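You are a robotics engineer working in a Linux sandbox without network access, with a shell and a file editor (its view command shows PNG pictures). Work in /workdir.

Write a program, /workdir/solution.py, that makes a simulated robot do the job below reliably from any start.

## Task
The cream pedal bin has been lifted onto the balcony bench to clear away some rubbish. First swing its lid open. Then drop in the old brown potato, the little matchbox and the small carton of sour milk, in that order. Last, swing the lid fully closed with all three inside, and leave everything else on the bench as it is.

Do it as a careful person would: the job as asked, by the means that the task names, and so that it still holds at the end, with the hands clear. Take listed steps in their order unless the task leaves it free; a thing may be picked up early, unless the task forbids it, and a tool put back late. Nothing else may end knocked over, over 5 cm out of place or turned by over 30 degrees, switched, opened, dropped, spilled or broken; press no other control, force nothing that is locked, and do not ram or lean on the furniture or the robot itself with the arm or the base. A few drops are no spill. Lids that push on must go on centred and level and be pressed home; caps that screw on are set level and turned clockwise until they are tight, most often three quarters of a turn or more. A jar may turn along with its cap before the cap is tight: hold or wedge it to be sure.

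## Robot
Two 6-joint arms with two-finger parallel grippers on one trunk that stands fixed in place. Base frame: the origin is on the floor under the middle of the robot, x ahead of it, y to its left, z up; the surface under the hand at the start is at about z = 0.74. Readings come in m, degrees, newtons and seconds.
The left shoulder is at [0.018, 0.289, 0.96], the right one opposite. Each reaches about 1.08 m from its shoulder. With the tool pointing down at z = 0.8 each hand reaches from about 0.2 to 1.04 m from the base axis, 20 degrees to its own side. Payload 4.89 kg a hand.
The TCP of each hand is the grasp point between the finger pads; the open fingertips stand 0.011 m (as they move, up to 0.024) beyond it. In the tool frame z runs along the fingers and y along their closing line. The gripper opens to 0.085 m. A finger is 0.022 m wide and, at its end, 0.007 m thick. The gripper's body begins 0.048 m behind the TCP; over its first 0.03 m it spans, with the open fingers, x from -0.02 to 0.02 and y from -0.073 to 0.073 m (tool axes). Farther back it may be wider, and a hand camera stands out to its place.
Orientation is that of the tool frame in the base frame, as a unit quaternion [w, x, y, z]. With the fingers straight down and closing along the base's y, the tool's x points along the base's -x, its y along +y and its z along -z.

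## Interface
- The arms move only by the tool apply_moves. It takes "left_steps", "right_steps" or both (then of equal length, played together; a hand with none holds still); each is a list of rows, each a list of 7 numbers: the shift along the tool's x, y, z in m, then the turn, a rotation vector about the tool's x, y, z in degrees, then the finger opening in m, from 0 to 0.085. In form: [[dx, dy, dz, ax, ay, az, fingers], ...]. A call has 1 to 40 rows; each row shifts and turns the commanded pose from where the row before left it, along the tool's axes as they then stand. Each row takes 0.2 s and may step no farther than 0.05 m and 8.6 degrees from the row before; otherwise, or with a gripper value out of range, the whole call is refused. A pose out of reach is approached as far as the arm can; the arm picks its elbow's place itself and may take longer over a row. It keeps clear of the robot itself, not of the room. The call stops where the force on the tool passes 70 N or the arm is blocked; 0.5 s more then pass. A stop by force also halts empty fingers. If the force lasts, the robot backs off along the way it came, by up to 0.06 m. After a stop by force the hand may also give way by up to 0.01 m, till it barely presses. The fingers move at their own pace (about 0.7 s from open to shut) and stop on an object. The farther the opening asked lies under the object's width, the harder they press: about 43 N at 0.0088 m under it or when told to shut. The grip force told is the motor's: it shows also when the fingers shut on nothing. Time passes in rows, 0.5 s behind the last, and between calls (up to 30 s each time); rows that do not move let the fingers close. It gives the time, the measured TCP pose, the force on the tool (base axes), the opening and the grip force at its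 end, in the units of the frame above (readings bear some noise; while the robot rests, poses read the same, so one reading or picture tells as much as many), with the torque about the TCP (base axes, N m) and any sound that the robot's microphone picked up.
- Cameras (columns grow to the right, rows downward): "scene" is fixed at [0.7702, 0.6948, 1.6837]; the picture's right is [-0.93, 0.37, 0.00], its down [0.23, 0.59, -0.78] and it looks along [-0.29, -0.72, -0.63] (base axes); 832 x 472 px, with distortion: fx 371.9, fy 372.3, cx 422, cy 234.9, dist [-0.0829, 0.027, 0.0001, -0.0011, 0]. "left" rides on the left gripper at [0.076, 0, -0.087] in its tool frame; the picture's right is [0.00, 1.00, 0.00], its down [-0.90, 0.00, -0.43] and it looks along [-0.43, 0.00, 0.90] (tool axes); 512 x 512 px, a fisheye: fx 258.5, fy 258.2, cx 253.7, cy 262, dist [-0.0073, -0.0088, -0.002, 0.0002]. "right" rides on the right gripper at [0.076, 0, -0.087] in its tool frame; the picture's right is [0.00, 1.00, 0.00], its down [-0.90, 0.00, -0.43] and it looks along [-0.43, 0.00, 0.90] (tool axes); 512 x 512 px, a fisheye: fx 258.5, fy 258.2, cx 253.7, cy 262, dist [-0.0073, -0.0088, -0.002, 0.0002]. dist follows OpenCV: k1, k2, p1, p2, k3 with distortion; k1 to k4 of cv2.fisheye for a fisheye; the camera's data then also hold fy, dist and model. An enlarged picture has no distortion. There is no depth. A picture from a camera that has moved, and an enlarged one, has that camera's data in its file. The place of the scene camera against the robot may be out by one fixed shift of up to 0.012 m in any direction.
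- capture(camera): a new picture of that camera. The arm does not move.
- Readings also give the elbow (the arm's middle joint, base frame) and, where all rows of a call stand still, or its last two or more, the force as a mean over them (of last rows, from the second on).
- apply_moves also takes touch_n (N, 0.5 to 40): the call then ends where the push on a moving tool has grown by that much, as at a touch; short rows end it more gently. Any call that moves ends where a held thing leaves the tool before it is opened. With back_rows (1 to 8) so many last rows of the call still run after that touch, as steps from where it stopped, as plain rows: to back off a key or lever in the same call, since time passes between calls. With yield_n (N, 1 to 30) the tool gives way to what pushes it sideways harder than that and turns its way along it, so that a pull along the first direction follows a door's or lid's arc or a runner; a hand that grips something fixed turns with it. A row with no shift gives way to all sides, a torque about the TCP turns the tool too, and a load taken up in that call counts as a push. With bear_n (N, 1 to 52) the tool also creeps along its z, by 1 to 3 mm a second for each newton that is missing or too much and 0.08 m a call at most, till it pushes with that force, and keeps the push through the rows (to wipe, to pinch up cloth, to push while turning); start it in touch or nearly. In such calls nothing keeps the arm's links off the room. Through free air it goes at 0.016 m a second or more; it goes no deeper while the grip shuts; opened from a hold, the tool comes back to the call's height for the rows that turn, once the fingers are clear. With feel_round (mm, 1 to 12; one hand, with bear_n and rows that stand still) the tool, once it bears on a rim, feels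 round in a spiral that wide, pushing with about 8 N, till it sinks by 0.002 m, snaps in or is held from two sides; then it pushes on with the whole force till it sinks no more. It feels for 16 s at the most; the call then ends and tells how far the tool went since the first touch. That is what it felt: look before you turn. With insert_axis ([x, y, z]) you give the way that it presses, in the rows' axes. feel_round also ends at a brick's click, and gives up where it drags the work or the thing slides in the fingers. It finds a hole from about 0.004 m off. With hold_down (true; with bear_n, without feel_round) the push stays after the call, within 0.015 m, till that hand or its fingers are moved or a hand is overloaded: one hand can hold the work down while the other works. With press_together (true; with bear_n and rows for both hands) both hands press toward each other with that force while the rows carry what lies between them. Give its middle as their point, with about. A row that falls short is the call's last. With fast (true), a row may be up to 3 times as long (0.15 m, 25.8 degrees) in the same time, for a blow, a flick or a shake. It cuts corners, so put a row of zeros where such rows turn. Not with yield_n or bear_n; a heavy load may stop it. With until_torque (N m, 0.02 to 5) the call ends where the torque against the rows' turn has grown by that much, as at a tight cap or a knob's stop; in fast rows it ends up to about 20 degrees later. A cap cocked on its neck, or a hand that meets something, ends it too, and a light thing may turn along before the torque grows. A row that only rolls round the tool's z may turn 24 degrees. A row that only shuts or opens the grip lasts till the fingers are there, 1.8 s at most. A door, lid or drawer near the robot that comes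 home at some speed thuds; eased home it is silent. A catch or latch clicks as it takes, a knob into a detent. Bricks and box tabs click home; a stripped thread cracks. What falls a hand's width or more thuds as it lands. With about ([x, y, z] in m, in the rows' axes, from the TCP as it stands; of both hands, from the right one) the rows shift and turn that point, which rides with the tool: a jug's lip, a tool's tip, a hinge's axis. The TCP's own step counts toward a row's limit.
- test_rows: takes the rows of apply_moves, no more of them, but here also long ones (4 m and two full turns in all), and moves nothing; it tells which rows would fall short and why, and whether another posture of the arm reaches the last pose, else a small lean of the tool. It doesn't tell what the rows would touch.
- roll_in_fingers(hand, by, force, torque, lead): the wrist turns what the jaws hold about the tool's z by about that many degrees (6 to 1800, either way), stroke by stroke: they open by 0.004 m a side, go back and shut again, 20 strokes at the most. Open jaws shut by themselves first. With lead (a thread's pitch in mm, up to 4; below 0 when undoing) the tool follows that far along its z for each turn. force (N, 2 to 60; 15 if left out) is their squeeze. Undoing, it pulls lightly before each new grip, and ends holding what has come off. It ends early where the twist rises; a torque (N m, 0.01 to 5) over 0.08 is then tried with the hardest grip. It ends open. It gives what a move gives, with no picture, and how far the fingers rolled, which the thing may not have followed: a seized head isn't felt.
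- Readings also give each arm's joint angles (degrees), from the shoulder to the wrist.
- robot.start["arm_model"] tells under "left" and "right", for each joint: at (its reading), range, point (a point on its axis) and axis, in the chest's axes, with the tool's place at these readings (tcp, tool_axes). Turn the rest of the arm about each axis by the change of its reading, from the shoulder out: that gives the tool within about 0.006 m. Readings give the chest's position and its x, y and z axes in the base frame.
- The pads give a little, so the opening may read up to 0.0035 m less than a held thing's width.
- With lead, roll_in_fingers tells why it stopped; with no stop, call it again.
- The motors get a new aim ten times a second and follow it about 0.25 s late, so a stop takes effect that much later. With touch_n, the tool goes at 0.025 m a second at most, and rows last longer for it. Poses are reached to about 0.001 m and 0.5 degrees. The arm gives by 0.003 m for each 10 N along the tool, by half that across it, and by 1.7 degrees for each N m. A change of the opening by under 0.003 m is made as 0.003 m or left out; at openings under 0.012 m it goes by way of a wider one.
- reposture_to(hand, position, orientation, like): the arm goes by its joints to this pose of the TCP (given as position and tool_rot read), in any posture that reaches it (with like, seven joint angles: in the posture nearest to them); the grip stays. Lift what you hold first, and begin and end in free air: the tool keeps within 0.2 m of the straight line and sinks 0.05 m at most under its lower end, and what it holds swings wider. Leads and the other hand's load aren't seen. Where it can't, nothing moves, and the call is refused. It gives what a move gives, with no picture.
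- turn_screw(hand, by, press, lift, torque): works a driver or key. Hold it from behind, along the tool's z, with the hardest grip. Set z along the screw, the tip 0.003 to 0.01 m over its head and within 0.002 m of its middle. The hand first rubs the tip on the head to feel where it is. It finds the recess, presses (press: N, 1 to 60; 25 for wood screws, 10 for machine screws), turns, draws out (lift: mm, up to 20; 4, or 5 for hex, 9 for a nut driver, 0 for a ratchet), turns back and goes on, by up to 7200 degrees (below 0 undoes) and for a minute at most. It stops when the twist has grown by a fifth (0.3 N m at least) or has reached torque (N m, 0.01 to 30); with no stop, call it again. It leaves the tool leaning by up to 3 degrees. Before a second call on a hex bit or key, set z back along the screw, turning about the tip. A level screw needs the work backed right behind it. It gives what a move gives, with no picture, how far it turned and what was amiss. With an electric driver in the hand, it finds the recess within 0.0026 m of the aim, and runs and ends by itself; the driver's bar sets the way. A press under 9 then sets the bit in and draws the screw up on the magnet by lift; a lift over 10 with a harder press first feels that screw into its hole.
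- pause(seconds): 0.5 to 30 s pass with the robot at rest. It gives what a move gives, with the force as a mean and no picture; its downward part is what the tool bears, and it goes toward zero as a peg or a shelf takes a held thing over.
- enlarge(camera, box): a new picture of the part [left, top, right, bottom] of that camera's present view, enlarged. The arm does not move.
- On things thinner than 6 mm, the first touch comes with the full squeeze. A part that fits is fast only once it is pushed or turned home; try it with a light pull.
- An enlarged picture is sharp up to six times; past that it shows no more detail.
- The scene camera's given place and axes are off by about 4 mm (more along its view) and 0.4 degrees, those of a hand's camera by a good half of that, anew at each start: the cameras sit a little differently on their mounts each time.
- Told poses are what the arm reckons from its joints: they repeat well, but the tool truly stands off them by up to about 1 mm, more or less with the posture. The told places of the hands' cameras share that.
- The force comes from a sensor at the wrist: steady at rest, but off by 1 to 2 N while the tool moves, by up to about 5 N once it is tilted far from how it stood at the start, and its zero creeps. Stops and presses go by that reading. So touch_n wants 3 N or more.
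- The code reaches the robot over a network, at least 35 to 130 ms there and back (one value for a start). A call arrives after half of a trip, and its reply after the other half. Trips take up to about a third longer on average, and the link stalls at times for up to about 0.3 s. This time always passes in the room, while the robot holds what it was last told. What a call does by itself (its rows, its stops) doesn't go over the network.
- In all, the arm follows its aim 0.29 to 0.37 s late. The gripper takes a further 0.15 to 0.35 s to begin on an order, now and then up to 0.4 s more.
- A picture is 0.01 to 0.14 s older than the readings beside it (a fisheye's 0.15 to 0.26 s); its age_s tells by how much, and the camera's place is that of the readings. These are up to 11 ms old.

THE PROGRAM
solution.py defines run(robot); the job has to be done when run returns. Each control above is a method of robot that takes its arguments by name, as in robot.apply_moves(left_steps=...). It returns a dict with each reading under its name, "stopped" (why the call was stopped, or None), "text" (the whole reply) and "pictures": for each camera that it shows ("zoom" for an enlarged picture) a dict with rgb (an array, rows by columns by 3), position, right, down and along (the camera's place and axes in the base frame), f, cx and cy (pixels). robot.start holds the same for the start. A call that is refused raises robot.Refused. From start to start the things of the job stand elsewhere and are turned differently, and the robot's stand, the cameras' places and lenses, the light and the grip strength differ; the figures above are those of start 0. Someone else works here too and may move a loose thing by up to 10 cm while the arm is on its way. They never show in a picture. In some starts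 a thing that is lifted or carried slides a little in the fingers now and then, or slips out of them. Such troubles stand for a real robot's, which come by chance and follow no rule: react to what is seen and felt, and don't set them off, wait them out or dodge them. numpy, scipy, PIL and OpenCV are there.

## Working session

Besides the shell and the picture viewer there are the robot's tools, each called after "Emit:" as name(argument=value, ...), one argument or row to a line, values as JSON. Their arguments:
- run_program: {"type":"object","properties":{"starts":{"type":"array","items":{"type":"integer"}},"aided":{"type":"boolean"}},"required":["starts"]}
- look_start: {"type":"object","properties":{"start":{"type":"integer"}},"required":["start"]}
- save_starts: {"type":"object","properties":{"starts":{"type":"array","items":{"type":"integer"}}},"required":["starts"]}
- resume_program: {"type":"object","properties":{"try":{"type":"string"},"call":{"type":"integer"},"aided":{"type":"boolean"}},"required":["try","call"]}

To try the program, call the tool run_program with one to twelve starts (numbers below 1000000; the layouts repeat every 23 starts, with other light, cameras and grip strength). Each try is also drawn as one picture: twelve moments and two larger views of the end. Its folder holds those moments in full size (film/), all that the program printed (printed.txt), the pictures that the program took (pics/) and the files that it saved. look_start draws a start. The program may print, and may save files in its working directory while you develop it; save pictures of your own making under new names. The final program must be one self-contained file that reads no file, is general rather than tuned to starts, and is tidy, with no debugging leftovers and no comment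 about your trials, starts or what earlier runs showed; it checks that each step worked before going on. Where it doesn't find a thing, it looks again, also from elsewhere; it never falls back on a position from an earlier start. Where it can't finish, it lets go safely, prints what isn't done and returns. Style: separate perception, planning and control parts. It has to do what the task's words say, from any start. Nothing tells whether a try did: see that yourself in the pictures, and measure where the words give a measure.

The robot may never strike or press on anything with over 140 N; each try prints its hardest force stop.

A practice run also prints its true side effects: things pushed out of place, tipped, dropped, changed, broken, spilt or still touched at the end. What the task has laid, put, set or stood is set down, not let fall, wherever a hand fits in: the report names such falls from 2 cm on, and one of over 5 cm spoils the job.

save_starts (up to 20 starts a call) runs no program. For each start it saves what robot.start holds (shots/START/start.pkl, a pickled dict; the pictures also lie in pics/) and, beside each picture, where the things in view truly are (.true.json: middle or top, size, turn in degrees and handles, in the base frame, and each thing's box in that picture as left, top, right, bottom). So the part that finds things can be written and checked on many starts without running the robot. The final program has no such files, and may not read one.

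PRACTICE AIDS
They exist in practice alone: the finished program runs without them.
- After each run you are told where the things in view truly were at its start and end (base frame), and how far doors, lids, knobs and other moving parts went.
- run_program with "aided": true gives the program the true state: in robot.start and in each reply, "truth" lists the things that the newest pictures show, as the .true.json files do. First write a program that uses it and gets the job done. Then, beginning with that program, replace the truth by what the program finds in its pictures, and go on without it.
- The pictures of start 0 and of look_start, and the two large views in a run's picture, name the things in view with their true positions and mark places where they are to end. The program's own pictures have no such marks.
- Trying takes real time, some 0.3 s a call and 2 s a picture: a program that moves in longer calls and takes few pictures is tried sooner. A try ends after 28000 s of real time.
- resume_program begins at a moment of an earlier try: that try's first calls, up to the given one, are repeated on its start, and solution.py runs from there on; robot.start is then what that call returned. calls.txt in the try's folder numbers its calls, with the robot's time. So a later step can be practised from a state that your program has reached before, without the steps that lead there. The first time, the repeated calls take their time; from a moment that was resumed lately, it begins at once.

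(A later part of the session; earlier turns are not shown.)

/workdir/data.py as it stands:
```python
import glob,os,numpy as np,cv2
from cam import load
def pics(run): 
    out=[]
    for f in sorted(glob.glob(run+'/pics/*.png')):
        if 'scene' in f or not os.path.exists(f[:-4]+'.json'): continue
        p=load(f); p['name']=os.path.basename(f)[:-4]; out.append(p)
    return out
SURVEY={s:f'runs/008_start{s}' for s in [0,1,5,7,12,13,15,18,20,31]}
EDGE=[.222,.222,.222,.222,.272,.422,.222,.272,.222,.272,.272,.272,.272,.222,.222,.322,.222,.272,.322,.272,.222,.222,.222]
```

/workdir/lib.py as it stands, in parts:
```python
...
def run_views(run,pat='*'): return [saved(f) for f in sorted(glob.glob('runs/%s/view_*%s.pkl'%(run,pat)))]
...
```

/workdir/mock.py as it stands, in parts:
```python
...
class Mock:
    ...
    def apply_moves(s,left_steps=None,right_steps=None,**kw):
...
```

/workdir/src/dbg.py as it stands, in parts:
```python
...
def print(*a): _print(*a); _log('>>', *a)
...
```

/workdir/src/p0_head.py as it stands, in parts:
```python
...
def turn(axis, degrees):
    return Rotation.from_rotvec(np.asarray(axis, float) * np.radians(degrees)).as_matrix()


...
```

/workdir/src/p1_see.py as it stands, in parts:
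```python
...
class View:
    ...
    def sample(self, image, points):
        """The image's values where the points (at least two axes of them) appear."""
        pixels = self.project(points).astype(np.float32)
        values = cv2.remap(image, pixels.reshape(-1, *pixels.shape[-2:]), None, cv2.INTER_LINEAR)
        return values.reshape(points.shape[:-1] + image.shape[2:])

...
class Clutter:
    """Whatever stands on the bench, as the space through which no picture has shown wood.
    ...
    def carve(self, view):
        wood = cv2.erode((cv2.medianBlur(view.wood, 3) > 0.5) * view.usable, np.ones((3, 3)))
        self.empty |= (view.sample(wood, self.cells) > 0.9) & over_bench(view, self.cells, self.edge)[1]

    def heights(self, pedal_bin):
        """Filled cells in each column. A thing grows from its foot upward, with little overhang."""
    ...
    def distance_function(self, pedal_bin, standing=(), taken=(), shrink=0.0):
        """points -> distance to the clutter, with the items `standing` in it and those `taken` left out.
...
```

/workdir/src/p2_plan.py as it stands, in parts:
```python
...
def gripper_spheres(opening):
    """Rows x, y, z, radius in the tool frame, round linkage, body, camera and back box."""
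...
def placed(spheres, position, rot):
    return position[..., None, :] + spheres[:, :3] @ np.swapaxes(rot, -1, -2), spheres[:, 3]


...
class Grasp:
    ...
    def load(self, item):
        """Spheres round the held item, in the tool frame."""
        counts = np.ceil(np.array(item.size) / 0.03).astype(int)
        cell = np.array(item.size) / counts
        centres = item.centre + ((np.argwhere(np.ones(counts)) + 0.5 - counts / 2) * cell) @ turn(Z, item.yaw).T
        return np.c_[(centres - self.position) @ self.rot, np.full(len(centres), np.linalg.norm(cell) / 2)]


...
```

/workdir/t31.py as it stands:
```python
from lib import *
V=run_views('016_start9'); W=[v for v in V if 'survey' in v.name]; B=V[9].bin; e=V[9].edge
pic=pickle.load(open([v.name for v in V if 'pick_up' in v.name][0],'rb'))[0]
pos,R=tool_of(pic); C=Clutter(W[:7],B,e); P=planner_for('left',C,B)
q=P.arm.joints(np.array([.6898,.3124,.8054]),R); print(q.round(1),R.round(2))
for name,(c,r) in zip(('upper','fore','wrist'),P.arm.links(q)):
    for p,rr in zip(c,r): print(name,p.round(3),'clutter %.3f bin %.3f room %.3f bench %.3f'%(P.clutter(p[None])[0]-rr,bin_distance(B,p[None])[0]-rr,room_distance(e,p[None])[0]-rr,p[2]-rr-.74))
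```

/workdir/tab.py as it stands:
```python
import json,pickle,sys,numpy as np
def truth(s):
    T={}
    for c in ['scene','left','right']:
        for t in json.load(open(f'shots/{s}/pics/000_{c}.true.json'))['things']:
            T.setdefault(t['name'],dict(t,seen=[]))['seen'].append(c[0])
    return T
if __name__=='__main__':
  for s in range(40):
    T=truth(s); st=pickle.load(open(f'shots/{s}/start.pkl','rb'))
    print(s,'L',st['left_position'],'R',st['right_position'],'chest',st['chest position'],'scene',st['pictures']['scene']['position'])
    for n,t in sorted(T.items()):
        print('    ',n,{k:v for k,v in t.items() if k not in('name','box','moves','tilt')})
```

Emit:
resume_program(
  try="runs/016_start9",
  call=93,
  aided=true,
)

```text
start 9: the program ran to its end; ended at 307 s after 3 calls; force stops 0; side effects: none; picture: runs/017_start9/film.png
truly, at the start (base frame, m): pedal bin lid middle [0.636, 0.129, 1.103], turned to -0.0 degrees (shut 0.0, open 94.0); potato middle [0.476, -0.107, 0.766], turned -38.0 degrees; pedal bin middle [0.637, 0.129, 0.912], turned -73.0 degrees; matches box middle [0.614, 0.356, 0.748], turned 115.0 degrees; milk box middle [0.315, -0.291, 0.795], turned -93.0 degrees
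truly, at the end (base frame, m): pedal bin lid middle [0.779, 0.172, 1.214], turned to 94.0 degrees (shut 0.0, open 94.0); pedal bin middle [0.637, 0.129, 0.912], turned -73.0 degrees; matches box middle [0.702, 0.326, 0.748], turned 114.0 degrees; milk box middle [0.315, -0.291, 0.795], turned -93.0 degrees; spring onion pot middle [0.78, 0.37, 0.919], turned 90.0 degrees; iron cord middle [0.709, 0.541, 0.772]; iron plug middle [0.888, 0.49, 0.95], turned -90.0 degrees; pedal middle [0.493, 0.086, 0.779], turned to -0.0 degrees (shut 0.0, open 6.0); spring onion pot middle [0.78, 0.61, 0.92], turned 90.0 degrees; iron heat dial middle [0.48, 0.545, 0.819], turned to 0.0 degrees (shut 0.0, open 270.0); iron middle [0.48, 0.53, 0.816], turned 90.0 degrees; stone bean mill runner stone middle [0.6, -0.8, 0.941], turned to 0.0 degrees (shut 0.0, open 360.0)
truly, parts that move: pedal bin lid turns from 0 (shut) to 94 (open) degrees: -0 at the start, -0 to 94 on the way, 94 at the end; iron heat dial turns from 0 (shut) to 270 (open) degrees: 0 at the start, 0 to 0 on the way, 0 at the end; pedal turns from 0 (shut) to 6 (open) degrees: -0 at the start, -0 to -0 on the way, -0 at the end; stone bean mill runner stone turns from 0 (shut) to 360 (open) degrees: 0 at the start, 0 to 0 on the way, 0 at the end
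{'stopped': 'stopped in row 24 (left hand): the arm was blocked (forearm on something outside); the commanded pose is now the measured one', 'left_position': [0.69, 0.3126, 0.8053], 'left_tool_rot': [0.23, 0.775, 0.567, 0.161], 'left_ft_force': [1.2, -0.6, 0.1], 'left_wrist_torque': [0.04, 0.16, 0.02], 'left_width': 0.0, 'left_grasp_force': 17.9, 'left_joint angles': [-7.8, 33.8, 0.0, 120.6, 184.2, 76.1, -111.7], 'left_elbow': [0.2951, 0.4451, 1.313], "left joints allow a turn about the tool's z of": [60.0, -280.0]}
```

```bash
cd /workdir && ls runs/017_start9/pics runs/017_start9/film; cat solution.py; python3 t31.py
```

```text
runs/017_start9/film:
00_215s.png
01_229s.png
02_229s.png
03_243s.png
04_258s.png
05_258s.png
06_274s.png
07_274s.png
08_292s.png
09_307s.png
10_307s.png
11_307s.png

runs/017_start9/pics:
123_scene.json
123_scene.png
124_zoom.json
124_zoom.png
125_right.json
125_right.png
def run(robot):
    print({k: v for k, v in robot.start.items() if k.startswith('left') or k == 'stopped'})
    robot.capture(camera='scene')
    robot.enlarge(camera='scene', box=[250, 270, 520, 472])
    robot.capture(camera='right')
[  -7.8   33.4  120.   181.7   76.1 -111.2] [[ 0.3   0.82  0.49]
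 [ 0.95 -0.24 -0.18]
 [-0.03  0.52 -0.85]]
upper [0.06 0.42 0.86] clutter 0.280 bin 0.427 room 0.312 bench 0.050
upper [0.06 0.42 0.98] clutter 0.280 bin 0.451 room 0.312 bench 0.170
upper [0.08  0.271 0.96 ] clutter 0.396 bin 0.373 room 0.193 bench 0.158
upper [0.113 0.276 1.011] clutter 0.373 bin 0.356 room 0.215 bench 0.209
upper [0.147 0.28  1.061] clutter 0.336 bin 0.326 room 0.238 bench 0.259
upper [0.18  0.285 1.112] clutter 0.305 bin 0.297 room 0.263 bench 0.310
upper [0.213 0.289 1.163] clutter 0.296 bin 0.275 room 0.290 bench 0.361
upper [0.246 0.294 1.213] clutter 0.286 bin 0.264 room 0.317 bench 0.411
upper [0.279 0.299 1.264] clutter 0.320 bin 0.263 room 0.316 bench 0.462
upper [0.312 0.303 1.315] clutter 0.358 bin 0.273 room 0.317 bench 0.513
upper [0.294 0.432 1.315] clutter 0.247 bin 0.342 room 0.297 bench 0.513
upper [0.304 0.363 1.315] clutter 0.305 bin 0.301 room 0.348 bench 0.513
fore [0.293 0.445 1.315] clutter 0.252 bin 0.364 room 0.300 bench 0.527
fore [0.312 0.447 1.276] clutter 0.203 bin 0.333 room 0.290 bench 0.488
fore [0.331 0.45  1.237] clutter 0.155 bin 0.304 room 0.281 bench 0.449
fore [0.351 0.453 1.198] clutter 0.120 bin 0.279 room 0.276 bench 0.410
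fore [0.37  0.455 1.159] clutter 0.104 bin 0.257 room 0.277 bench 0.371
fore [0.389 0.458 1.12 ] clutter 0.099 bin 0.240 room 0.284 bench 0.332
fore [0.409 0.461 1.081] clutter 0.096 bin 0.229 room 0.297 bench 0.293
fore [0.428 0.463 1.042] clutter 0.094 bin 0.221 room 0.314 bench 0.254
fore [0.447 0.466 1.003] clutter 0.074 bin 0.213 room 0.336 bench 0.215
fore [0.467 0.469 0.965] clutter 0.033 bin 0.206 room 0.360 bench 0.177
wrist [0.463 0.496 0.965] clutter 0.034 bin 0.234 room 0.343 bench 0.179
wrist [0.471 0.441 0.965] clutter 0.038 bin 0.182 room 0.371 bench 0.179
wrist [0.478 0.387 0.965] clutter 0.066 bin 0.131 room 0.364 bench 0.179
wrist [0.467 0.341 0.955] clutter 0.098 bin 0.100 room 0.375 bench 0.169
wrist [0.502 0.345 0.974] clutter 0.105 bin 0.083 room 0.340 bench 0.188
wrist [0.536 0.35  0.993] clutter 0.109 bin 0.071 room 0.306 bench 0.207
wrist [0.561 0.358 1.029] clutter 0.085 bin 0.071 room 0.282 bench 0.244
wrist [0.579 0.352 0.998] clutter 0.067 bin 0.059 room 0.264 bench 0.213
wrist [0.597 0.346 0.967] clutter 0.049 bin 0.049 room 0.246 bench 0.182
wrist [0.615 0.339 0.935] clutter 0.032 bin 0.040 room 0.228 bench 0.150
```

View /workdir/runs/017_start9/pics/124_zoom.png

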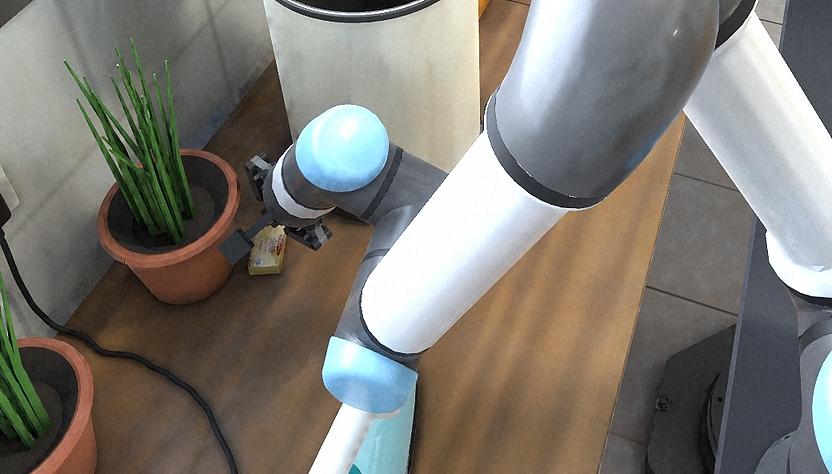

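View /workdir/runs/017_start9/film/11_307s.png

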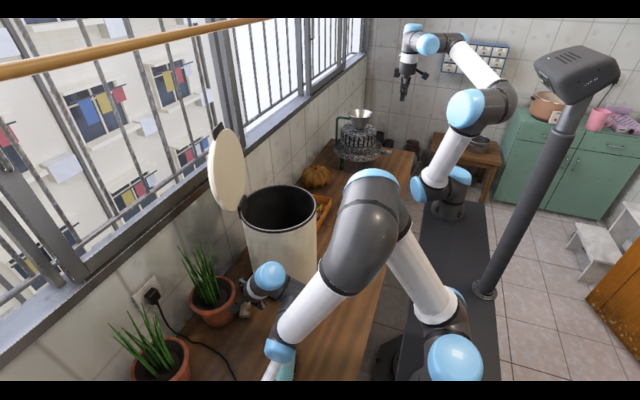

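```bash
cd /workdir && python3 - <<'E'
import json,glob
for f in sorted(glob.glob('shots/9/pics/*true.json'))[:3]:
    d=json.load(open(f))
    L=d if isinstance(d,list) else d.get('things',d)
    for t in L:
        if 'iron' in str(t.get('name','')) or 'onion' in str(t.get('name','')): print(t)
    print()
E
cat >> t31.py <<'E'
H=C.heights(B)
xs=C.cells[:,0,0,0]; ys=C.cells[0,:,0,1]
ii=np.flatnonzero((xs>0.40)&(xs<0.56)); jj=np.flatnonzero((ys>0.38)&(ys<0.68))
print('     ',' '.join('%2d'%round(100*ys[j]) for j in jj))
for i in ii: print('%.3f'%xs[i],' '.join('%2d'%H[i,j] for j in jj))
E
python3 t31.py | tail -18
```

```text
wrist [0.615 0.339 0.935] clutter 0.032 bin 0.040 room 0.228 bench 0.150
      38 40 40 42 43 44 45 46 47 48 49 50 51 52 53 54 55 56 57 57 58 60 60 62 62 64 64 66 66 68
0.401  0  0  0  0  0  0  0  0  0  0  0  0  0  0  0  0  0  0  0  0  0  0 40 40 40 40 40 40 40 40
0.411  0  0  0  0  0  0  0  0  0  0  0  0  0  0  0  0  0  0  0  0  0  0 40 40 40 40 40 40 40 40
0.421  0  0  0  0  0  0  0  0  0  0  0  0  0  0  0  0  5  5  5  5  5  5 40 40 40 40 40 40 40 40
0.431  0  0  0  0  0  0  0  0  0  0  6  8  7  6  6  6  7  6  7  7  7  7 40 40 40 40 40 40 40 40
0.441  0  0  0  0  0  0  0  0  6  7  9 10  9  8  8  8  9  9  9  9  9  9 40 40 40 40 40 40 40 40
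0.451  0  0  0  0  0  0  2  6  8 10 11 12 10 10 10 10 10 10 10 11 11 10 40 40 40 40 40 40 40 40
0.461  0  0  0  2  3  4  5  8 11 12 13 14 12 12 12 12 12 13 12 12 12 13 40 40 40 40 40 40 40 40
0.471  0  1  3  4  5  6  7 11 13 13 15 15 14 14 14 14 14 14 15 14 14 14 40 40 40 40 40 40 40 40
0.481  0  3  5  6  7  8  9 13 15 15 15 15 15 15 15 15 15 15 15 15 15 15 40 40 40 40 40 40 40 40
0.491  0  0  4  6  7  8 10 12 14 15 15 15 15 15 15 15 15 15 15 15 15 15 40 40 40 40 40 40 40 40
0.501  0  0  0  0  0  4  5  7  7  8 10 11 14 14 13 14 13 13 14 14 14 14 40 40 40 40 40 40 40 40
0.511  0  0  0  0  0  0  0  0  2  3  4  5  7  8  9 11 12 12 11 11 11 12 40 40 40 40 40 40 40 40
0.521  0  0  0  0  0  0  0  0  0  0  0  0  1  3  4  5  6  7 10  9  9  9 40 40 40 40 40 40 40 40
0.531  0  0  0  0  0  0  0  0  0  0  0  0  0  0  0  0  0  1  3  2  5  7 40 40 40 40 40 40 40 40
0.541  0  0  0  0  0  0  0  0  0  0  0  0  0  0  0  0  0  0  0  0  0  0 40 40 40 40 40 40 40 40
0.551  0  0  0  0  0  0  0  0  0  0  0  0  0  0  0  0  0  0  0  0  0  0 40 40 40 40 40 40 40 40
```

```bash
cd /workdir && ls shots | head -40; ls shots/9/pics; python3 - <<'E'
import json,glob
seen=set()
for f in sorted(glob.glob('shots/*/pics/*true.json')):
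    d=json.load(open(f))
    L=d if isinstance(d,list) else next(v for v in d.values() if isinstance(v,list))
    for t in L:
        n=str(t.get('name',t.get('thing','')))
        if n not in seen:
            seen.add(n); print({k:v for k,v in t.items() if k!='box'})
E
```

```text
0
1
10
11
12
13
14
15
16
17
18
19
2
20
21
22
23
24
25
26
27
28
29
3
30
31
32
33
34
35
36
37
38
39
4
5
6
7
8
9
000_left.json
000_left.png
000_left.true.json
000_right.json
000_right.png
000_right.true.json
000_scene.json
000_scene.png
000_scene.true.json
{'name': 'pedal bin lid', 'centre': [0.635, 0.092, 1.103], 'handles': [[0.693, 0.215, 1.091]], 'moves': 'turns', 'axis': [0.9, -0.43, 0.0], 'pivot': [0.582, -0.022, 1.089], 'now': -0.0, 'shut_open': [0.0, 94.0]}
{'name': 'potato', 'centre': [0.381, -0.046, 0.766], 'size': [0.083, 0.058, 0.053], 'yaw': -112.0, 'tilt': 0, 'foot_top_z': [0.74, 0.793]}
{'name': 'pedal bin', 'centre': [0.635, 0.091, 0.912], 'size': [0.25, 0.25, 0.345], 'yaw': 155.0, 'tilt': 0, 'foot_top_z': [0.74, 1.085]}
{'name': 'matches box', 'centre': [0.539, 0.3, 0.748], 'size': [0.055, 0.036, 0.016], 'yaw': 17.0, 'tilt': 0, 'foot_top_z': [0.74, 0.756]}
{'name': 'milk box', 'centre': [0.408, -0.277, 0.795], 'size': [0.06, 0.04, 0.11], 'yaw': 80.0, 'tilt': 0, 'foot_top_z': [0.74, 0.85]}
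```

```bash
cd /workdir && cat > t32.py <<'E'
from lib import *
V=run_views('016_start9'); W=[v for v in V if 'survey' in v.name]
ims=[]
for v in W[4:7]:
    pic=pickle.load(open(v.name,'rb'))[0]
    print(v.name,v.eye.round(3))
    # vertical plane x=0.48 rectification
    ys=np.arange(0.35,0.72,0.001); zs=np.arange(1.0,0.72,-0.001)
    P=np.stack(np.broadcast_arrays(0.48,ys[None,:],zs[:,None]),-1)
    im=v.sample(np.asarray(pic['rgb']),P).copy()
    for z in (0.74,0.80,0.85,0.89,0.92,0.95):
        r=int((1.0-z)*1000); cv2.line(im,(0,r),(25,r),(255,0,0),1); cv2.putText(im,'%.2f'%z,(26,r+4),0,0.4,(255,255,0),1)
    ims.append(im)
cv2.imwrite('tmp_iron.png',cv2.resize(np.hstack(ims),None,fx=1.4,fy=1.4)[...,::-1])
E
python3 t32.py
```

```text
runs/016_start9/view_014_survey.pkl [0.287 0.551 1.33 ]
runs/016_start9/view_016_survey.pkl [0.706 0.44  1.331]
runs/016_start9/view_018_survey.pkl [0.286 0.181 1.327]
```

View /workdir/tmp_iron.png

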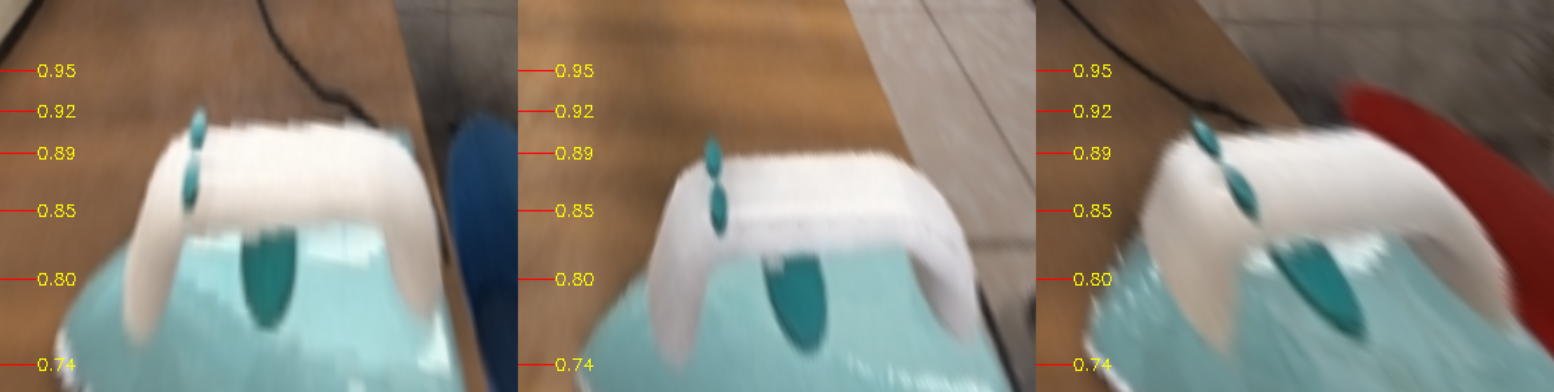

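```bash
cd /workdir && grep -n -i "block" runs/*/log.txt | cut -c1-330 | head -30; cat src/dbg.py | head -90
```

```text
runs/016_start9/log.txt:8:   #27 stopped in row 24 (left hand): the arm was blocked (forearm on something outside); the com [] [0.6898, 0.3124, 0.8054] [0.3607, -0.6202, 1.2501]
runs/016_start9/log.txt:11:>> Matchbox: stopped in row 24 (left hand): the arm was blocked (forearm on something outside); the commanded pose is now the measured one.
runs/016_start9/log.txt:17:   #33 stopped in row 4 (left hand): the arm was blocked (forearm on something outside); the comm [] [0.6901, 0.313, 0.8038] [0.3605, -0.6203, 1.25]
runs/016_start9/log.txt:28:   #41 stopped in row 24 (left hand): the arm was blocked (forearm on something outside); the com [] [0.688, 0.3143, 0.8055] [0.3605, -0.6203, 1.2501]
runs/016_start9/log.txt:31:>> Matchbox: stopped in row 24 (left hand): the arm was blocked (forearm on something outside); the commanded pose is now the measured one.
runs/016_start9/log.txt:37:   #47 stopped in row 5 (left hand): the arm was blocked (forearm on something outside); the comm [] [0.6886, 0.3147, 0.8043] [0.3606, -0.6204, 1.2499]
runs/016_start9/log.txt:49:   #56 stopped in row 22 (left hand): the arm was blocked (forearm on something outside); the com [] [0.6919, 0.3181, 0.7967] [0.3604, -0.6205, 1.2499]
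runs/016_start9/log.txt:73:   #73 stopped in row 13 (left hand): the arm was blocked (forearm on something outside); the com [] [0.6774, 0.3183, 0.7996] [0.3605, -0.6203, 1.2499]


# ---- development logging (not part of the final program)
import time, pickle, traceback
_T = {}
_N = {'potato': 'potato', 'matchbox': 'matches box', 'milk carton': 'milk box'}
_L = open('log.txt', 'w', buffering=1)
_print = print
def _log(*a): _print(*a, file=_L)
def print(*a): _print(*a); _log('>>', *a)
def _f(v): return np.round(np.asarray(v, float), 3).tolist()
_call = Link.call
def _logged(self, control, **a):
    r = _call(self, control, **a)
    self.n = getattr(self, 'n', 0) + 1
    for t in r.get('truth') or []:
        o = _T.get(t['name'])
        if o and t['name'] in (*_N.values(), 'pedal bin') and max(o['centre'][2], t['centre'][2]) < (0.93 if t['name'] == 'pedal bin' else 0.8) and np.linalg.norm(np.subtract(o['centre'], t['centre'])) > 0.006:
            _log('   #%d MOVED' % self.n, t['name'], o['centre'], o.get('yaw'), '->', t['centre'], t.get('yaw'), t.get('tilt'), 'tcp', _f(self.readings['left_position']), _f(self.readings['right_position']))
        _T[t['name']] = t
    if control == 'capture': self.pic = r['pictures'][a['camera']]
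    heard = [l for l in r['text'].split('\n') if 'heard' in l.lower() or 'sound' in l.lower()]
    if r.get('stopped') or heard: _log('   #%d' % self.n, (r.get('stopped') or '')[:90], heard, r.get('left_position'), r.get('right_position'))
    return r
Link.call = _logged; Link.n = 0
def _wrap(cls, name, show):
    fn = getattr(cls, name)
    def w(self, *a, **k):
        r = fn(self, *a, **k); show(self, r, *a); return r
    setattr(cls, name, w)
def _item_err(it):
    if it is None: return None
    t = _T.get(_N[it.kind.name])
    e = (np.round(1e3 * (it.centre - t['centre'])).tolist(), round((it.yaw - t['yaw'] + 90) % 180 - 90)) if t else ''
    return _f(it.centre), round(float(it.yaw)), 'm%.2f' % it.match, e
_find = find_item
def find_item(kind, views, b, e, others=(), least=FAIR_MATCH):
    r = _find(kind, views, b, e, others, 0); _log('  find', kind.name, len(views), _item_err(r), '' if r and r.match > least else 'REJECTED'); return r if r and r.match > least else None
_follow = follow_item
def follow_item(it, *a):
    r = _follow(it, *a); _log('  close', it.kind.name, _item_err(r), '' if r else 'REJECTED'); return r
_fit = fit_bin
def fit_bin(*a):
    r = _fit(*a); b, l = _T.get('pedal bin'), _T.get('pedal bin lid')
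    _log('bin', len(a[0]), r and _f([r.x, r.y, r.facing, r.lid]), r and b and ('err', np.round([1e3 * (r.x - b['centre'][0]), 1e3 * (r.y - b['centre'][1]), (r.facing - b['yaw'] + 270) % 360 - 180, r.lid - l['now']], 1).tolist()))
    return r
_added = was_added
def was_added(k, b, a):
    r = _added(k, b, a); _log('  added', r, ndimage.binary_opening((a > 1.8) & (a > 1.4 * ndimage.maximum_filter(b, 5)), np.ones((3, 3))).sum()); return r
def _go(j, r, *a):
    if r is None: _log('  #%d NO WAY' % j.link.n)
    elif r.plan is not None:
        p = r.plan
        _log('  #%d' % j.link.n, type(p).__name__, r.hand.side, 'merit %.3f' % r.merit, ('tilt %.0f w %.3f o %.3f' % (np.degrees(np.arccos(-p.rot[2, 2])), p.width, p.opening)) if isinstance(p, Grasp) else _f(p.release) if isinstance(p, Drop) else p if isinstance(p, Swing) else '')
_wrap(Station, 'go', _go)
_wrap(Hand, 'grip', lambda h, r, *a: _log('  #%d grip' % h.link.n, r, 'ask %.4f' % h.opening, h.reading('width'), h.reading('grasp_force')))
_letgo = Hand.let_go
def _lg(h, o):
    _log('  #%d release' % h.link.n, h.reading('width'), h.reading('grasp_force'), h.reading('ft_force')); _letgo(h, o)
Hand.let_go = _lg
_view = Station.view
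def _saved(self, hand):
    v = _view(self, hand)
    import sys
    pickle.dump((self.link.pic, joined(*(e.spheres for e in self.hands)), tuple(vars(self.bin).values()), self.edge, dict(_T)), open('view_%03d_%s.pkl' % (self.link.n, sys._getframe(2 if sys._getframe(1).f_code.co_name == 'look' else 1).f_code.co_name), 'wb'))
    return v
Station.view = _saved
_wrap(Station, 'mouth_is_in_place', lambda j, r, *a: r or _log('  mouth False'))
_still = still_lies_there
def still_lies_there(it, v, b, e):
    r = match_item(it, [it.yaw], [(v, tint_of(it.kind, v))], b, e, 0.002, 0.012); _log('  last', _item_err(r)); return r.match > .35
_wrap(Job, 'drag', lambda j, r, *a: _log('  #%d dragged' % j.link.n, _f(a[1].shift)))
_run = run
def run(robot):
    for t in robot.start.get('truth') or []: _T[t['name']] = t
    t0 = time.process_time()
    try: _run(robot)
    except Exception: print(traceback.format_exc()[-700:])
    _log('cpu %.0f' % (time.process_time() - t0))
_straight = Hand.straight
def _st(h, *a, **k):
    r = _straight(h, *a, **k)
    if h.opening == 0: _log('    shut-finger move', _f(h.pose[0]), h.reading('ft_force'))
    return r
Hand.straight = _st
```

```bash
cd /workdir && cat > solution.py <<'E'
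def run(robot):
    def mv(rows, **k):
        r = robot.apply_moves(left_steps=rows, **k)
        print((r['stopped'] or 'ok')[:75], r['left_position'], r['left_ft_force'], r['left_joint angles'])
    mv([[0, 0, -0.01, 0, 0, 0, 0]] * 2)
    mv([[0, 0, 0, 0, 0, -6, 0]] * 10)
    mv([[0, 0, 0.002, 0, 0, 0, 0]] * 20, touch_n=4)
    robot.enlarge(camera='scene', box=[290, 340, 440, 472])
E
```

```text
(no output)
```

Emit:
resume_program(
  try="runs/016_start9",
  call=93,
)

```text
start 9: the program ran to its end; ended at 314 s after 4 calls; force stops 0; side effects: none; picture: runs/018_start9/film.png
truly, at the start (base frame, m): pedal bin lid middle [0.636, 0.129, 1.103], turned to -0.0 degrees (shut 0.0, open 94.0); potato middle [0.476, -0.107, 0.766], turned -38.0 degrees; pedal bin middle [0.637, 0.129, 0.912], turned -73.0 degrees; matches box middle [0.614, 0.356, 0.748], turned 115.0 degrees; milk box middle [0.315, -0.291, 0.795], turned -93.0 degrees
truly, at the end (base frame, m): pedal bin lid middle [0.779, 0.172, 1.214], turned to 94.0 degrees (shut 0.0, open 94.0); pedal bin middle [0.637, 0.129, 0.912], turned -73.0 degrees; matches box middle [0.702, 0.326, 0.748], turned 114.0 degrees; milk box middle [0.315, -0.291, 0.795], turned -93.0 degrees; spring onion pot middle [0.78, 0.37, 0.919], turned 90.0 degrees; iron cord middle [0.709, 0.541, 0.772]; iron plug middle [0.888, 0.49, 0.95], turned -90.0 degrees; pedal middle [0.493, 0.086, 0.779], turned to -0.0 degrees (shut 0.0, open 6.0); spring onion pot middle [0.78, 0.61, 0.92], turned 90.0 degrees; iron middle [0.48, 0.53, 0.816], turned 90.0 degrees; iron heat dial middle [0.48, 0.545, 0.819], turned to 0.0 degrees (shut 0.0, open 270.0); stone bean mill runner stone middle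 [0.6, -0.8, 0.941], turned to 0.0 degrees (shut 0.0, open 360.0)
truly, parts that move: pedal bin lid turns from 0 (shut) to 94 (open) degrees: -0 at the start, -0 to 94 on the way, 94 at the end; pedal turns from 0 (shut) to 6 (open) degrees: -0 at the start, -0 to -0 on the way, -0 at the end; iron heat dial turns from 0 (shut) to 270 (open) degrees: 0 at the start, 0 to 0 on the way, 0 at the end; stone bean mill runner stone turns from 0 (shut) to 360 (open) degrees: 0 at the start, 0 to 0 on the way, 0 at the end
ok [0.6796, 0.3158, 0.822] [1.4, -0.4, 0.1] [-8.4, 30.7, 0.0, 122.3, 182.7, 75.8, -112.2]
ok [0.6795, 0.3158, 0.8222] [1.4, -0.7, 0.5] [-8.3, 30.7, 0.0, 122.4, 183.0, 75.9, -52.2]
stopped in row 17 (left hand): the force on the tool changed by as much as  [0.6955, 0.3109, 0.7969] [1.2, 0.0, -0.1] [-7.6, 35.5, 0.0, 119.7, 185.3, 76.2, -51.4]
```

```bash
cd /workdir && cat lib.py | head -60; cat > t33.py <<'E'
from lib import *
V=run_views('016_start9'); W=[v for v in V if 'survey' in v.name]; B=V[9].bin; e=V[9].edge
C=Clutter(W[:7],B,e)
for v in V[7:10]: C.carve(v)
R=Rotation.from_quat([0.775,0.567,0.161,0.23]).as_matrix()
for pos,RR in ((np.array([.69,.3126,.8053]),R),(np.array([.6955,.3109,.7969]),R@turn(Z,-60))):
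    c,r=placed(gripper_spheres(0.0),pos,RR)
    for sh in (0.0,1e-6):
        d=C.distance_function(B,shrink=sh)
        print(sh,np.round(1e3*(d(c)-r)))
    print('pot axis dist',np.round(1e3*(np.hypot(c[:,0]-.78,c[:,1]-.37)-r)),'z',c[:,2].round(3))
print(gripper_spheres(0.0))
H=C.heights(B)
xs=C.cells[:,0,0,0]; ys=C.cells[0,:,0,1]
ii=np.flatnonzero((xs>0.65)&(xs<0.80)); jj=np.flatnonzero((ys>0.26)&(ys<0.48))
print('     ',' '.join('%2d'%int(100*ys[j]) for j in jj))
for i in ii: print('%.3f'%xs[i],' '.join('%2d'%H[i,j] for j in jj))
E
python3 t33.py; sed -n 1,80p runs/016_start9/log.txt | cut -c1-150
```

```text
import numpy as np, cv2, glob, pickle, json, time
exec(open('src/p0_head.py').read()+open('src/p1_see.py').read()+open('src/p2_plan.py').read())
import cam
from data import pics, SURVEY, EDGE
from tab import truth
from mont import mont
def tool_of(p):
    C=np.array([p['right'],p['down'],p['along']]).T
    c=np.array([[0,1,0],[-0.903,0,-0.4297],[-0.4297,0,0.903]]).T
    R=C@c.T; return np.array(p['position'])-R@CAMERA_ON_TOOL,R
def spheres_of(side,st,pose,opening=.085):
    arm=Kinematics(side,st); q=arm.joints(*pose)
    hand=placed(np.vstack([gripper_spheres(opening),finger_spheres(opening)]),*pose)
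    return joined(*arm.links(q),hand) if np.isfinite(q).all() else hand
def start_views(s):
    st=cam.start(s); P={k:st['pictures'][k] for k in ('left','right')}
    sp=joined(*[spheres_of(k,st,tool_of(P[k])) for k in P]); out=[]
    for k in P: v=View(P[k],sp); v.rgb=P[k]['rgb']; v.name=k; out.append(v)
    return out
def survey_views(s):
    st=cam.start(s); out=start_views(s)
    for p in pics(SURVEY[s])[2:]:
        side=p['name'].split('_')[1]; o='left' if side=='right' else 'right'
        sp=joined(spheres_of(side,st,tool_of(p)),spheres_of(o,st,(np.array([.36,.62 if o=='left' else -.62,1.25]),tool_axes(-Z,-X))))
        v=View(p,sp); v.rgb=p['rgb']; v.name=p['name']; out.append(v)
    return out
def true_bin(s):
    b=truth(s)['pedal bin']; return Bin(*b['centre'][:2],b['yaw']-90)
def overlay(v,m):
    im=v.rgb[...,::-1].astype(np.float32)*(0.35+0.65*v.usable[...,None])
    im[...,0]+=m*v.usable*150; return np.clip(im,0,255).astype(np.uint8)
def saved(path):
    pic,sp,b,e,T=pickle.load(open(path,'rb')); v=View(pic,sp); v.rgb=pic['rgb']; v.name=path; v.bin=Bin(*b); v.edge=e; v.T=T; return v
def run_views(run,pat='*'): return [saved(f) for f in sorted(glob.glob('runs/%s/view_*%s.pkl'%(run,pat)))]
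def world(run,upto):
    """clutter and bin as they were at that call"""
    s=int(run.split('start')[1]); V=[v for v in run_views(run) if int(v.name.split('view_')[1][:3])<=upto]
    C=Clutter(start_views(s)+V[:7],V[0].bin,V[0].edge)
    for v in V[7:]: C.carve(v)
    return C,V
def planner_for(side,C,B,standing=(),taken=(),shrink=0.):
    st=cam.start(0); o='left' if side=='right' else 'right'
    return Planner(Kinematics(side,st),C.edge,B,C.distance_function(B,standing,taken,shrink),spheres_of(o,st,(np.array([.36,.62 if o=='left' else -.62,1.25]),tool_axes(-Z,-X))))
def hmap(C,B):
    h=C.heights(B); im=cv2.applyColorMap(np.uint8(np.clip(h*6+30*(h>0),0,255)),cv2.COLORMAP_TURBO); im[h==0]=0
    im=cv2.resize(im,None,fx=4,fy=4,interpolation=cv2.INTER_NEAREST)
    c=(np.array([B.y,B.x])-C.corner[[1,0]])/.01*4+2; cv2.circle(im,tuple(int(a) for a in c),50,(255,255,255),1)
    return im[::-1,::-1].copy()
0.0 [13. 26. 47.  3. -1.  2. 14. 15. 30. 13. 30. 59. 70.]
1e-06 [13. 26. 47. 16.  6.  2. 18. 15. 30. 13. 30. 59. 70.]
pot axis dist [109. 126. 144.  94.  90.  90. 106. 107. 120.  99. 120. 150. 158.] z [0.826 0.837 0.851 0.839 0.868 0.894 0.864 0.894 0.919 0.89  0.903 0.886
 0.905]
0.0 [ 17.  35.  55.  -3. -12. -12.  10.  10.  26.  64.  70.  21.  36.]
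1e-06 [19. 35. 55.  5. -2. -6. 15. 10. 26. 64. 70. 21. 36.]
pot axis dist [108. 128. 147.  86.  78.  78. 101. 102. 115. 158. 160. 109. 117.] z [0.821 0.837 0.854 0.827 0.851 0.875 0.856 0.885 0.911 0.844 0.87  0.897
 0.916]
[[ 0.    -0.012 -0.032  0.017]
 [ 0.    -0.028 -0.056  0.021]
 [ 0.    -0.04  -0.08   0.022]
 [ 0.     0.012 -0.032  0.017]
 [ 0.     0.028 -0.056  0.021]
 [ 0.     0.04  -0.08   0.022]
 [ 0.     0.    -0.07   0.028]
 [ 0.     0.    -0.105  0.042]
 [ 0.     0.    -0.135  0.042]
 [ 0.082  0.    -0.102  0.024]
 [ 0.055  0.    -0.117  0.014]
 [-0.042  0.    -0.095  0.022]
 [-0.042  0.    -0.118  0.022]]
      26 27 28 29 30 31 32 33 34 35 36 37 38 39 40 41 42 43 44 45 46 47
0.651  0  0  0  0  0  0  0  0  0  0  0  0  0  0  0  0  0  0  0  0  0  0
0.661  0  0  0  0  0  0  0  0  0  0  0  0  0  0  0  0  0  0  0  0  0  0
0.671  0  0  0  0  0  0  0  0  0  0  0  0  0  0  0  0  0  0  0  0  0  0
0.681  0  0  0  0  0  0  1  5  9 10  0  0  0  0  0  0  0  0  0  0  0  0
0.691  0  0  0  0  4  5  6  7 15 30 30 30 30  0  0  0  0  0  0  0  0  0
0.701  0  0  0  2  3  4 15 15 31 31 31 31 30 30  0  0  0  0  0  0  0  0
0.711  0  0  0  1  3  4 15 31 31 31 31 31 31 30 29 28  0  0  0  0  0  0
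0.721  0  0  0  1  2  3 15 31 31 31 34 34 34 33 30 30 29  0  0  0  0  0
0.731  0  0  0  0 12 15 15 31 31 34 34 34 34 34 33 30 30 29  0  0  0  0
0.741  0  0  0  0 14 15 31 31 32 34 34 34 34 34 33 32 30 29  0  0  0  0
0.751  0  0  0 12 15 27 31 31 32 34 34 34 34 34 33 33 32 29 27  0  0  0
0.761  0  0  0 13 15 29 31 31 32 34 34 34 34 34 33 33 33 32 27  0  0  0
0.771  0  0 15 15 15 29 29 31 31 32 34 34 34 33 33 33 33 32 27  0  0  0
0.781  0 14 15 15 15 29 30 31 31 31 32 33 33 33 33 33 33 32 27  0  0  0
0.791  0 12 11 13 29 29 30 31 31 31 31 32 33 33 33 33 32 29 15  0  0  0
  find matchbox 7 ([0.704, 0.323, 0.748], 114, 'm0.67', ([2.0, -3.0, 0.0], 0)) 
  find milk carton 7 ([0.313, -0.289, 0.795], 84, 'm0.81', ([-2.0, 2.0, 0.0], -3)) 
bin 2 [0.637, 0.13, 196.5, 94.0] ('err', [0.0, 0.9, -0.5, 0.0])
  #22 NO WAY
  #24 Drag left merit 0.017 tilt 32 w 0.000 o 0.000
  close matchbox ([0.701, 0.323, 0.748], 114, 'm0.83', ([-1.0, -3.0, 0.0], 0)) 
    shut-finger move [0.638, 0.335, 0.874] [1.4, -0.2, 0.2]
   #27 stopped in row 24 (left hand): the arm was blocked (forearm on something outside); the com [] [0.6898, 0.3124, 0.8054] [0.3607, -0.6202, 1.2501
    shut-finger move [0.69, 0.312, 0.805] [1.2, -0.6, 0.1]
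    shut-finger move [0.636, 0.332, 0.899] [1.8, -0.3, 0.0]
>> Matchbox: stopped in row 24 (left hand): the arm was blocked (forearm on something outside); the commanded pose is now the measured one.
  #28 NO WAY
  #29 Drag left merit 0.019 tilt 32 w 0.000 o 0.000
  close matchbox ([0.701, 0.323, 0.748], 114, 'm0.83', ([-1.0, -3.0, 0.0], 0)) 
    shut-finger move [0.638, 0.335, 0.874] [1.0, -0.1, 0.1]
    shut-finger move [0.691, 0.316, 0.791] [1.4, 0.3, 0.0]
   #33 stopped in row 4 (left hand): the arm was blocked (forearm on something outside); the comm [] [0.6901, 0.313, 0.8038] [0.3605, -0.6203, 1.25]
    shut-finger move [0.69, 0.313, 0.804] [1.0, 0.2, -0.2]
    shut-finger move [0.69, 0.313, 0.801] [1.3, -0.5, -0.1]
    shut-finger move [0.614, 0.378, 0.802] [1.7, -0.6, -0.6]
    shut-finger move [0.56, 0.397, 0.895] [1.3, 0.4, -0.3]
  close matchbox ([0.699, 0.323, 0.748], 113, 'm0.78', ([-3.0, -3.0, 0.0], -1)) 
  #37 dragged [-0.077, 0.064, 0.0]
  #37 NO WAY
  #38 Drag left merit 0.019 tilt 32 w 0.000 o 0.000
  close matchbox ([0.699, 0.324, 0.748], 113, 'm0.84', ([-3.0, -2.0, 0.0], -1)) 
    shut-finger move [0.636, 0.336, 0.874] [1.1, -0.1, 0.4]
   #41 stopped in row 24 (left hand): the arm was blocked (forearm on something outside); the com [] [0.688, 0.3143, 0.8055] [0.3605, -0.6203, 1.2501]
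    shut-finger move [0.688, 0.314, 0.806] [1.1, -0.2, 0.0]
    shut-finger move [0.634, 0.334, 0.899] [1.6, -0.6, 0.0]
>> Matchbox: stopped in row 24 (left hand): the arm was blocked (forearm on something outside); the commanded pose is now the measured one.
  #42 NO WAY
  #43 Drag left merit 0.019 tilt 32 w 0.000 o 0.000
  close matchbox ([0.699, 0.324, 0.748], 113, 'm0.83', ([-3.0, -2.0, 0.0], -1)) 
    shut-finger move [0.636, 0.336, 0.874] [1.3, -0.2, 0.4]
    shut-finger move [0.69, 0.317, 0.792] [1.2, -0.6, -0.1]
   #47 stopped in row 5 (left hand): the arm was blocked (forearm on something outside); the comm [] [0.6886, 0.3147, 0.8043] [0.3606, -0.6204, 1.2499
    shut-finger move [0.689, 0.315, 0.804] [1.1, -0.3, -0.2]
    shut-finger move [0.689, 0.315, 0.802] [1.5, 0.2, 0.0]
    shut-finger move [0.612, 0.379, 0.802] [1.6, -0.2, -0.3]
    shut-finger move [0.558, 0.399, 0.896] [1.3, -0.4, -0.5]
  close matchbox ([0.7, 0.323, 0.748], 113, 'm0.77', ([-2.0, -3.0, 0.0], -1)) 
  #51 dragged [-0.077, 0.064, 0.0]
  #51 NO WAY
  #52 Drag left merit 0.019 tilt 29 w 0.000 o 0.000
  close matchbox ([0.701, 0.325, 0.748], 113, 'm0.81', ([-1.0, -1.0, 0.0], -1)) 
    shut-finger move [0.645, 0.345, 0.877] [0.5, -0.3, -0.5]
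    shut-finger move [0.691, 0.318, 0.786] [1.3, -0.2, 0.0]
   #56 stopped in row 22 (left hand): the arm was blocked (forearm on something outside); the com [] [0.6919, 0.3181, 0.7967] [0.3604, -0.6205, 1.2499
    shut-finger move [0.692, 0.318, 0.797] [0.9, 0.0, -0.5]
    shut-finger move [0.692, 0.318, 0.795] [0.8, -0.2, 0.0]
    shut-finger move [0.598, 0.352, 0.796] [1.6, -0.2, -0.7]
    shut-finger move [0.551, 0.378, 0.891] [1.4, -0.3, -0.4]
  close matchbox ([0.699, 0.324, 0.748], 113, 'm0.78', ([-3.0, -2.0, 0.0], -1)) 
  #60 dragged [-0.094, 0.034, 0.0]
  #60 NO WAY
  #61 Drag left merit 0.020 tilt 30 w 0.000 o 0.000
  close matchbox ([0.702, 0.325, 0.748], 113, 'm0.82', ([-0.0, -1.0, 0.0], -1)) 
    shut-finger move [0.646, 0.33, 0.878] [1.2, 0.1, 0.3]
    shut-finger move [0.7, 0.33, 0.788] [1.2, -0.2, 0.8]
    shut-finger move [0.701, 0.327, 0.782] [1.9, -0.2, 0.9]
    shut-finger move [0.701, 0.327, 0.781] [1.0, -2.5, 11.4]
   #67 MOVED matches box [0.702, 0.326, 0.748] 114.0 -> [0.686, 0.333, 0.748] 114.0 0 tcp [0.686, 0.333, 0.781] [0.36, -0.62, 1.25]
   #67 stopped in row 8 (left hand): the force on the tool changed by as much as was asked; the c [] [0.6855, 0.3334, 0.7813] [0.3605, -0.6201, 1.25]
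    shut-finger move [0.686, 0.333, 0.781] [1.4, 0.4, 2.2]
    shut-finger move [0.631, 0.334, 0.876] [1.9, 0.2, 0.0]
>> Matchbox: stopped in row 8 (left hand): the force on the tool changed by as much as was asked; the commanded pose now lies on the row's line, as fa
  #68 NO WAY
  #69 Drag left merit 0.018 tilt 32 w 0.000 o 0.000
  close matchbox ([0.69, 0.328, 0.748], 116, 'm0.76', ([4.0, -5.0, 0.0], 2)) 
    shut-finger move [0.627, 0.339, 0.874] [1.4, -0.6, 0.1]
    shut-finger move [0.68, 0.32, 0.787] [1.2, 0.0, 0.0]
   #73 stopped in row 13 (left hand): the arm was blocked (forearm on something outside); the com [] [0.6774, 0.3183, 0.7996] [0.3605, -0.6203, 1.2499
    shut-finger move [0.677, 0.318, 0.8] [1.4, -0.2, -0.1]
    shut-finger move [0.677, 0.318, 0.797] [1.6, -0.3, 0.6]
    shut-finger move [0.602, 0.383, 0.798] [1.3, -0.1, 0.2]
    shut-finger move [0.547, 0.402, 0.891] [0.9, -0.3, 0.1]
  close matchbox ([0.682, 0.331, 0.748], 113, 'm0.76', ([-4.0, -2.0, 0.0], -1)) 
  #77 dragged [-0.077, 0.064, 0.0]
  #78 Grasp left merit 0.017 tilt 24 w 0.055 o 0.073
```

```bash
cd /workdir && ls runs/018_start9/pics
```

```text
127_zoom.json
127_zoom.png
```

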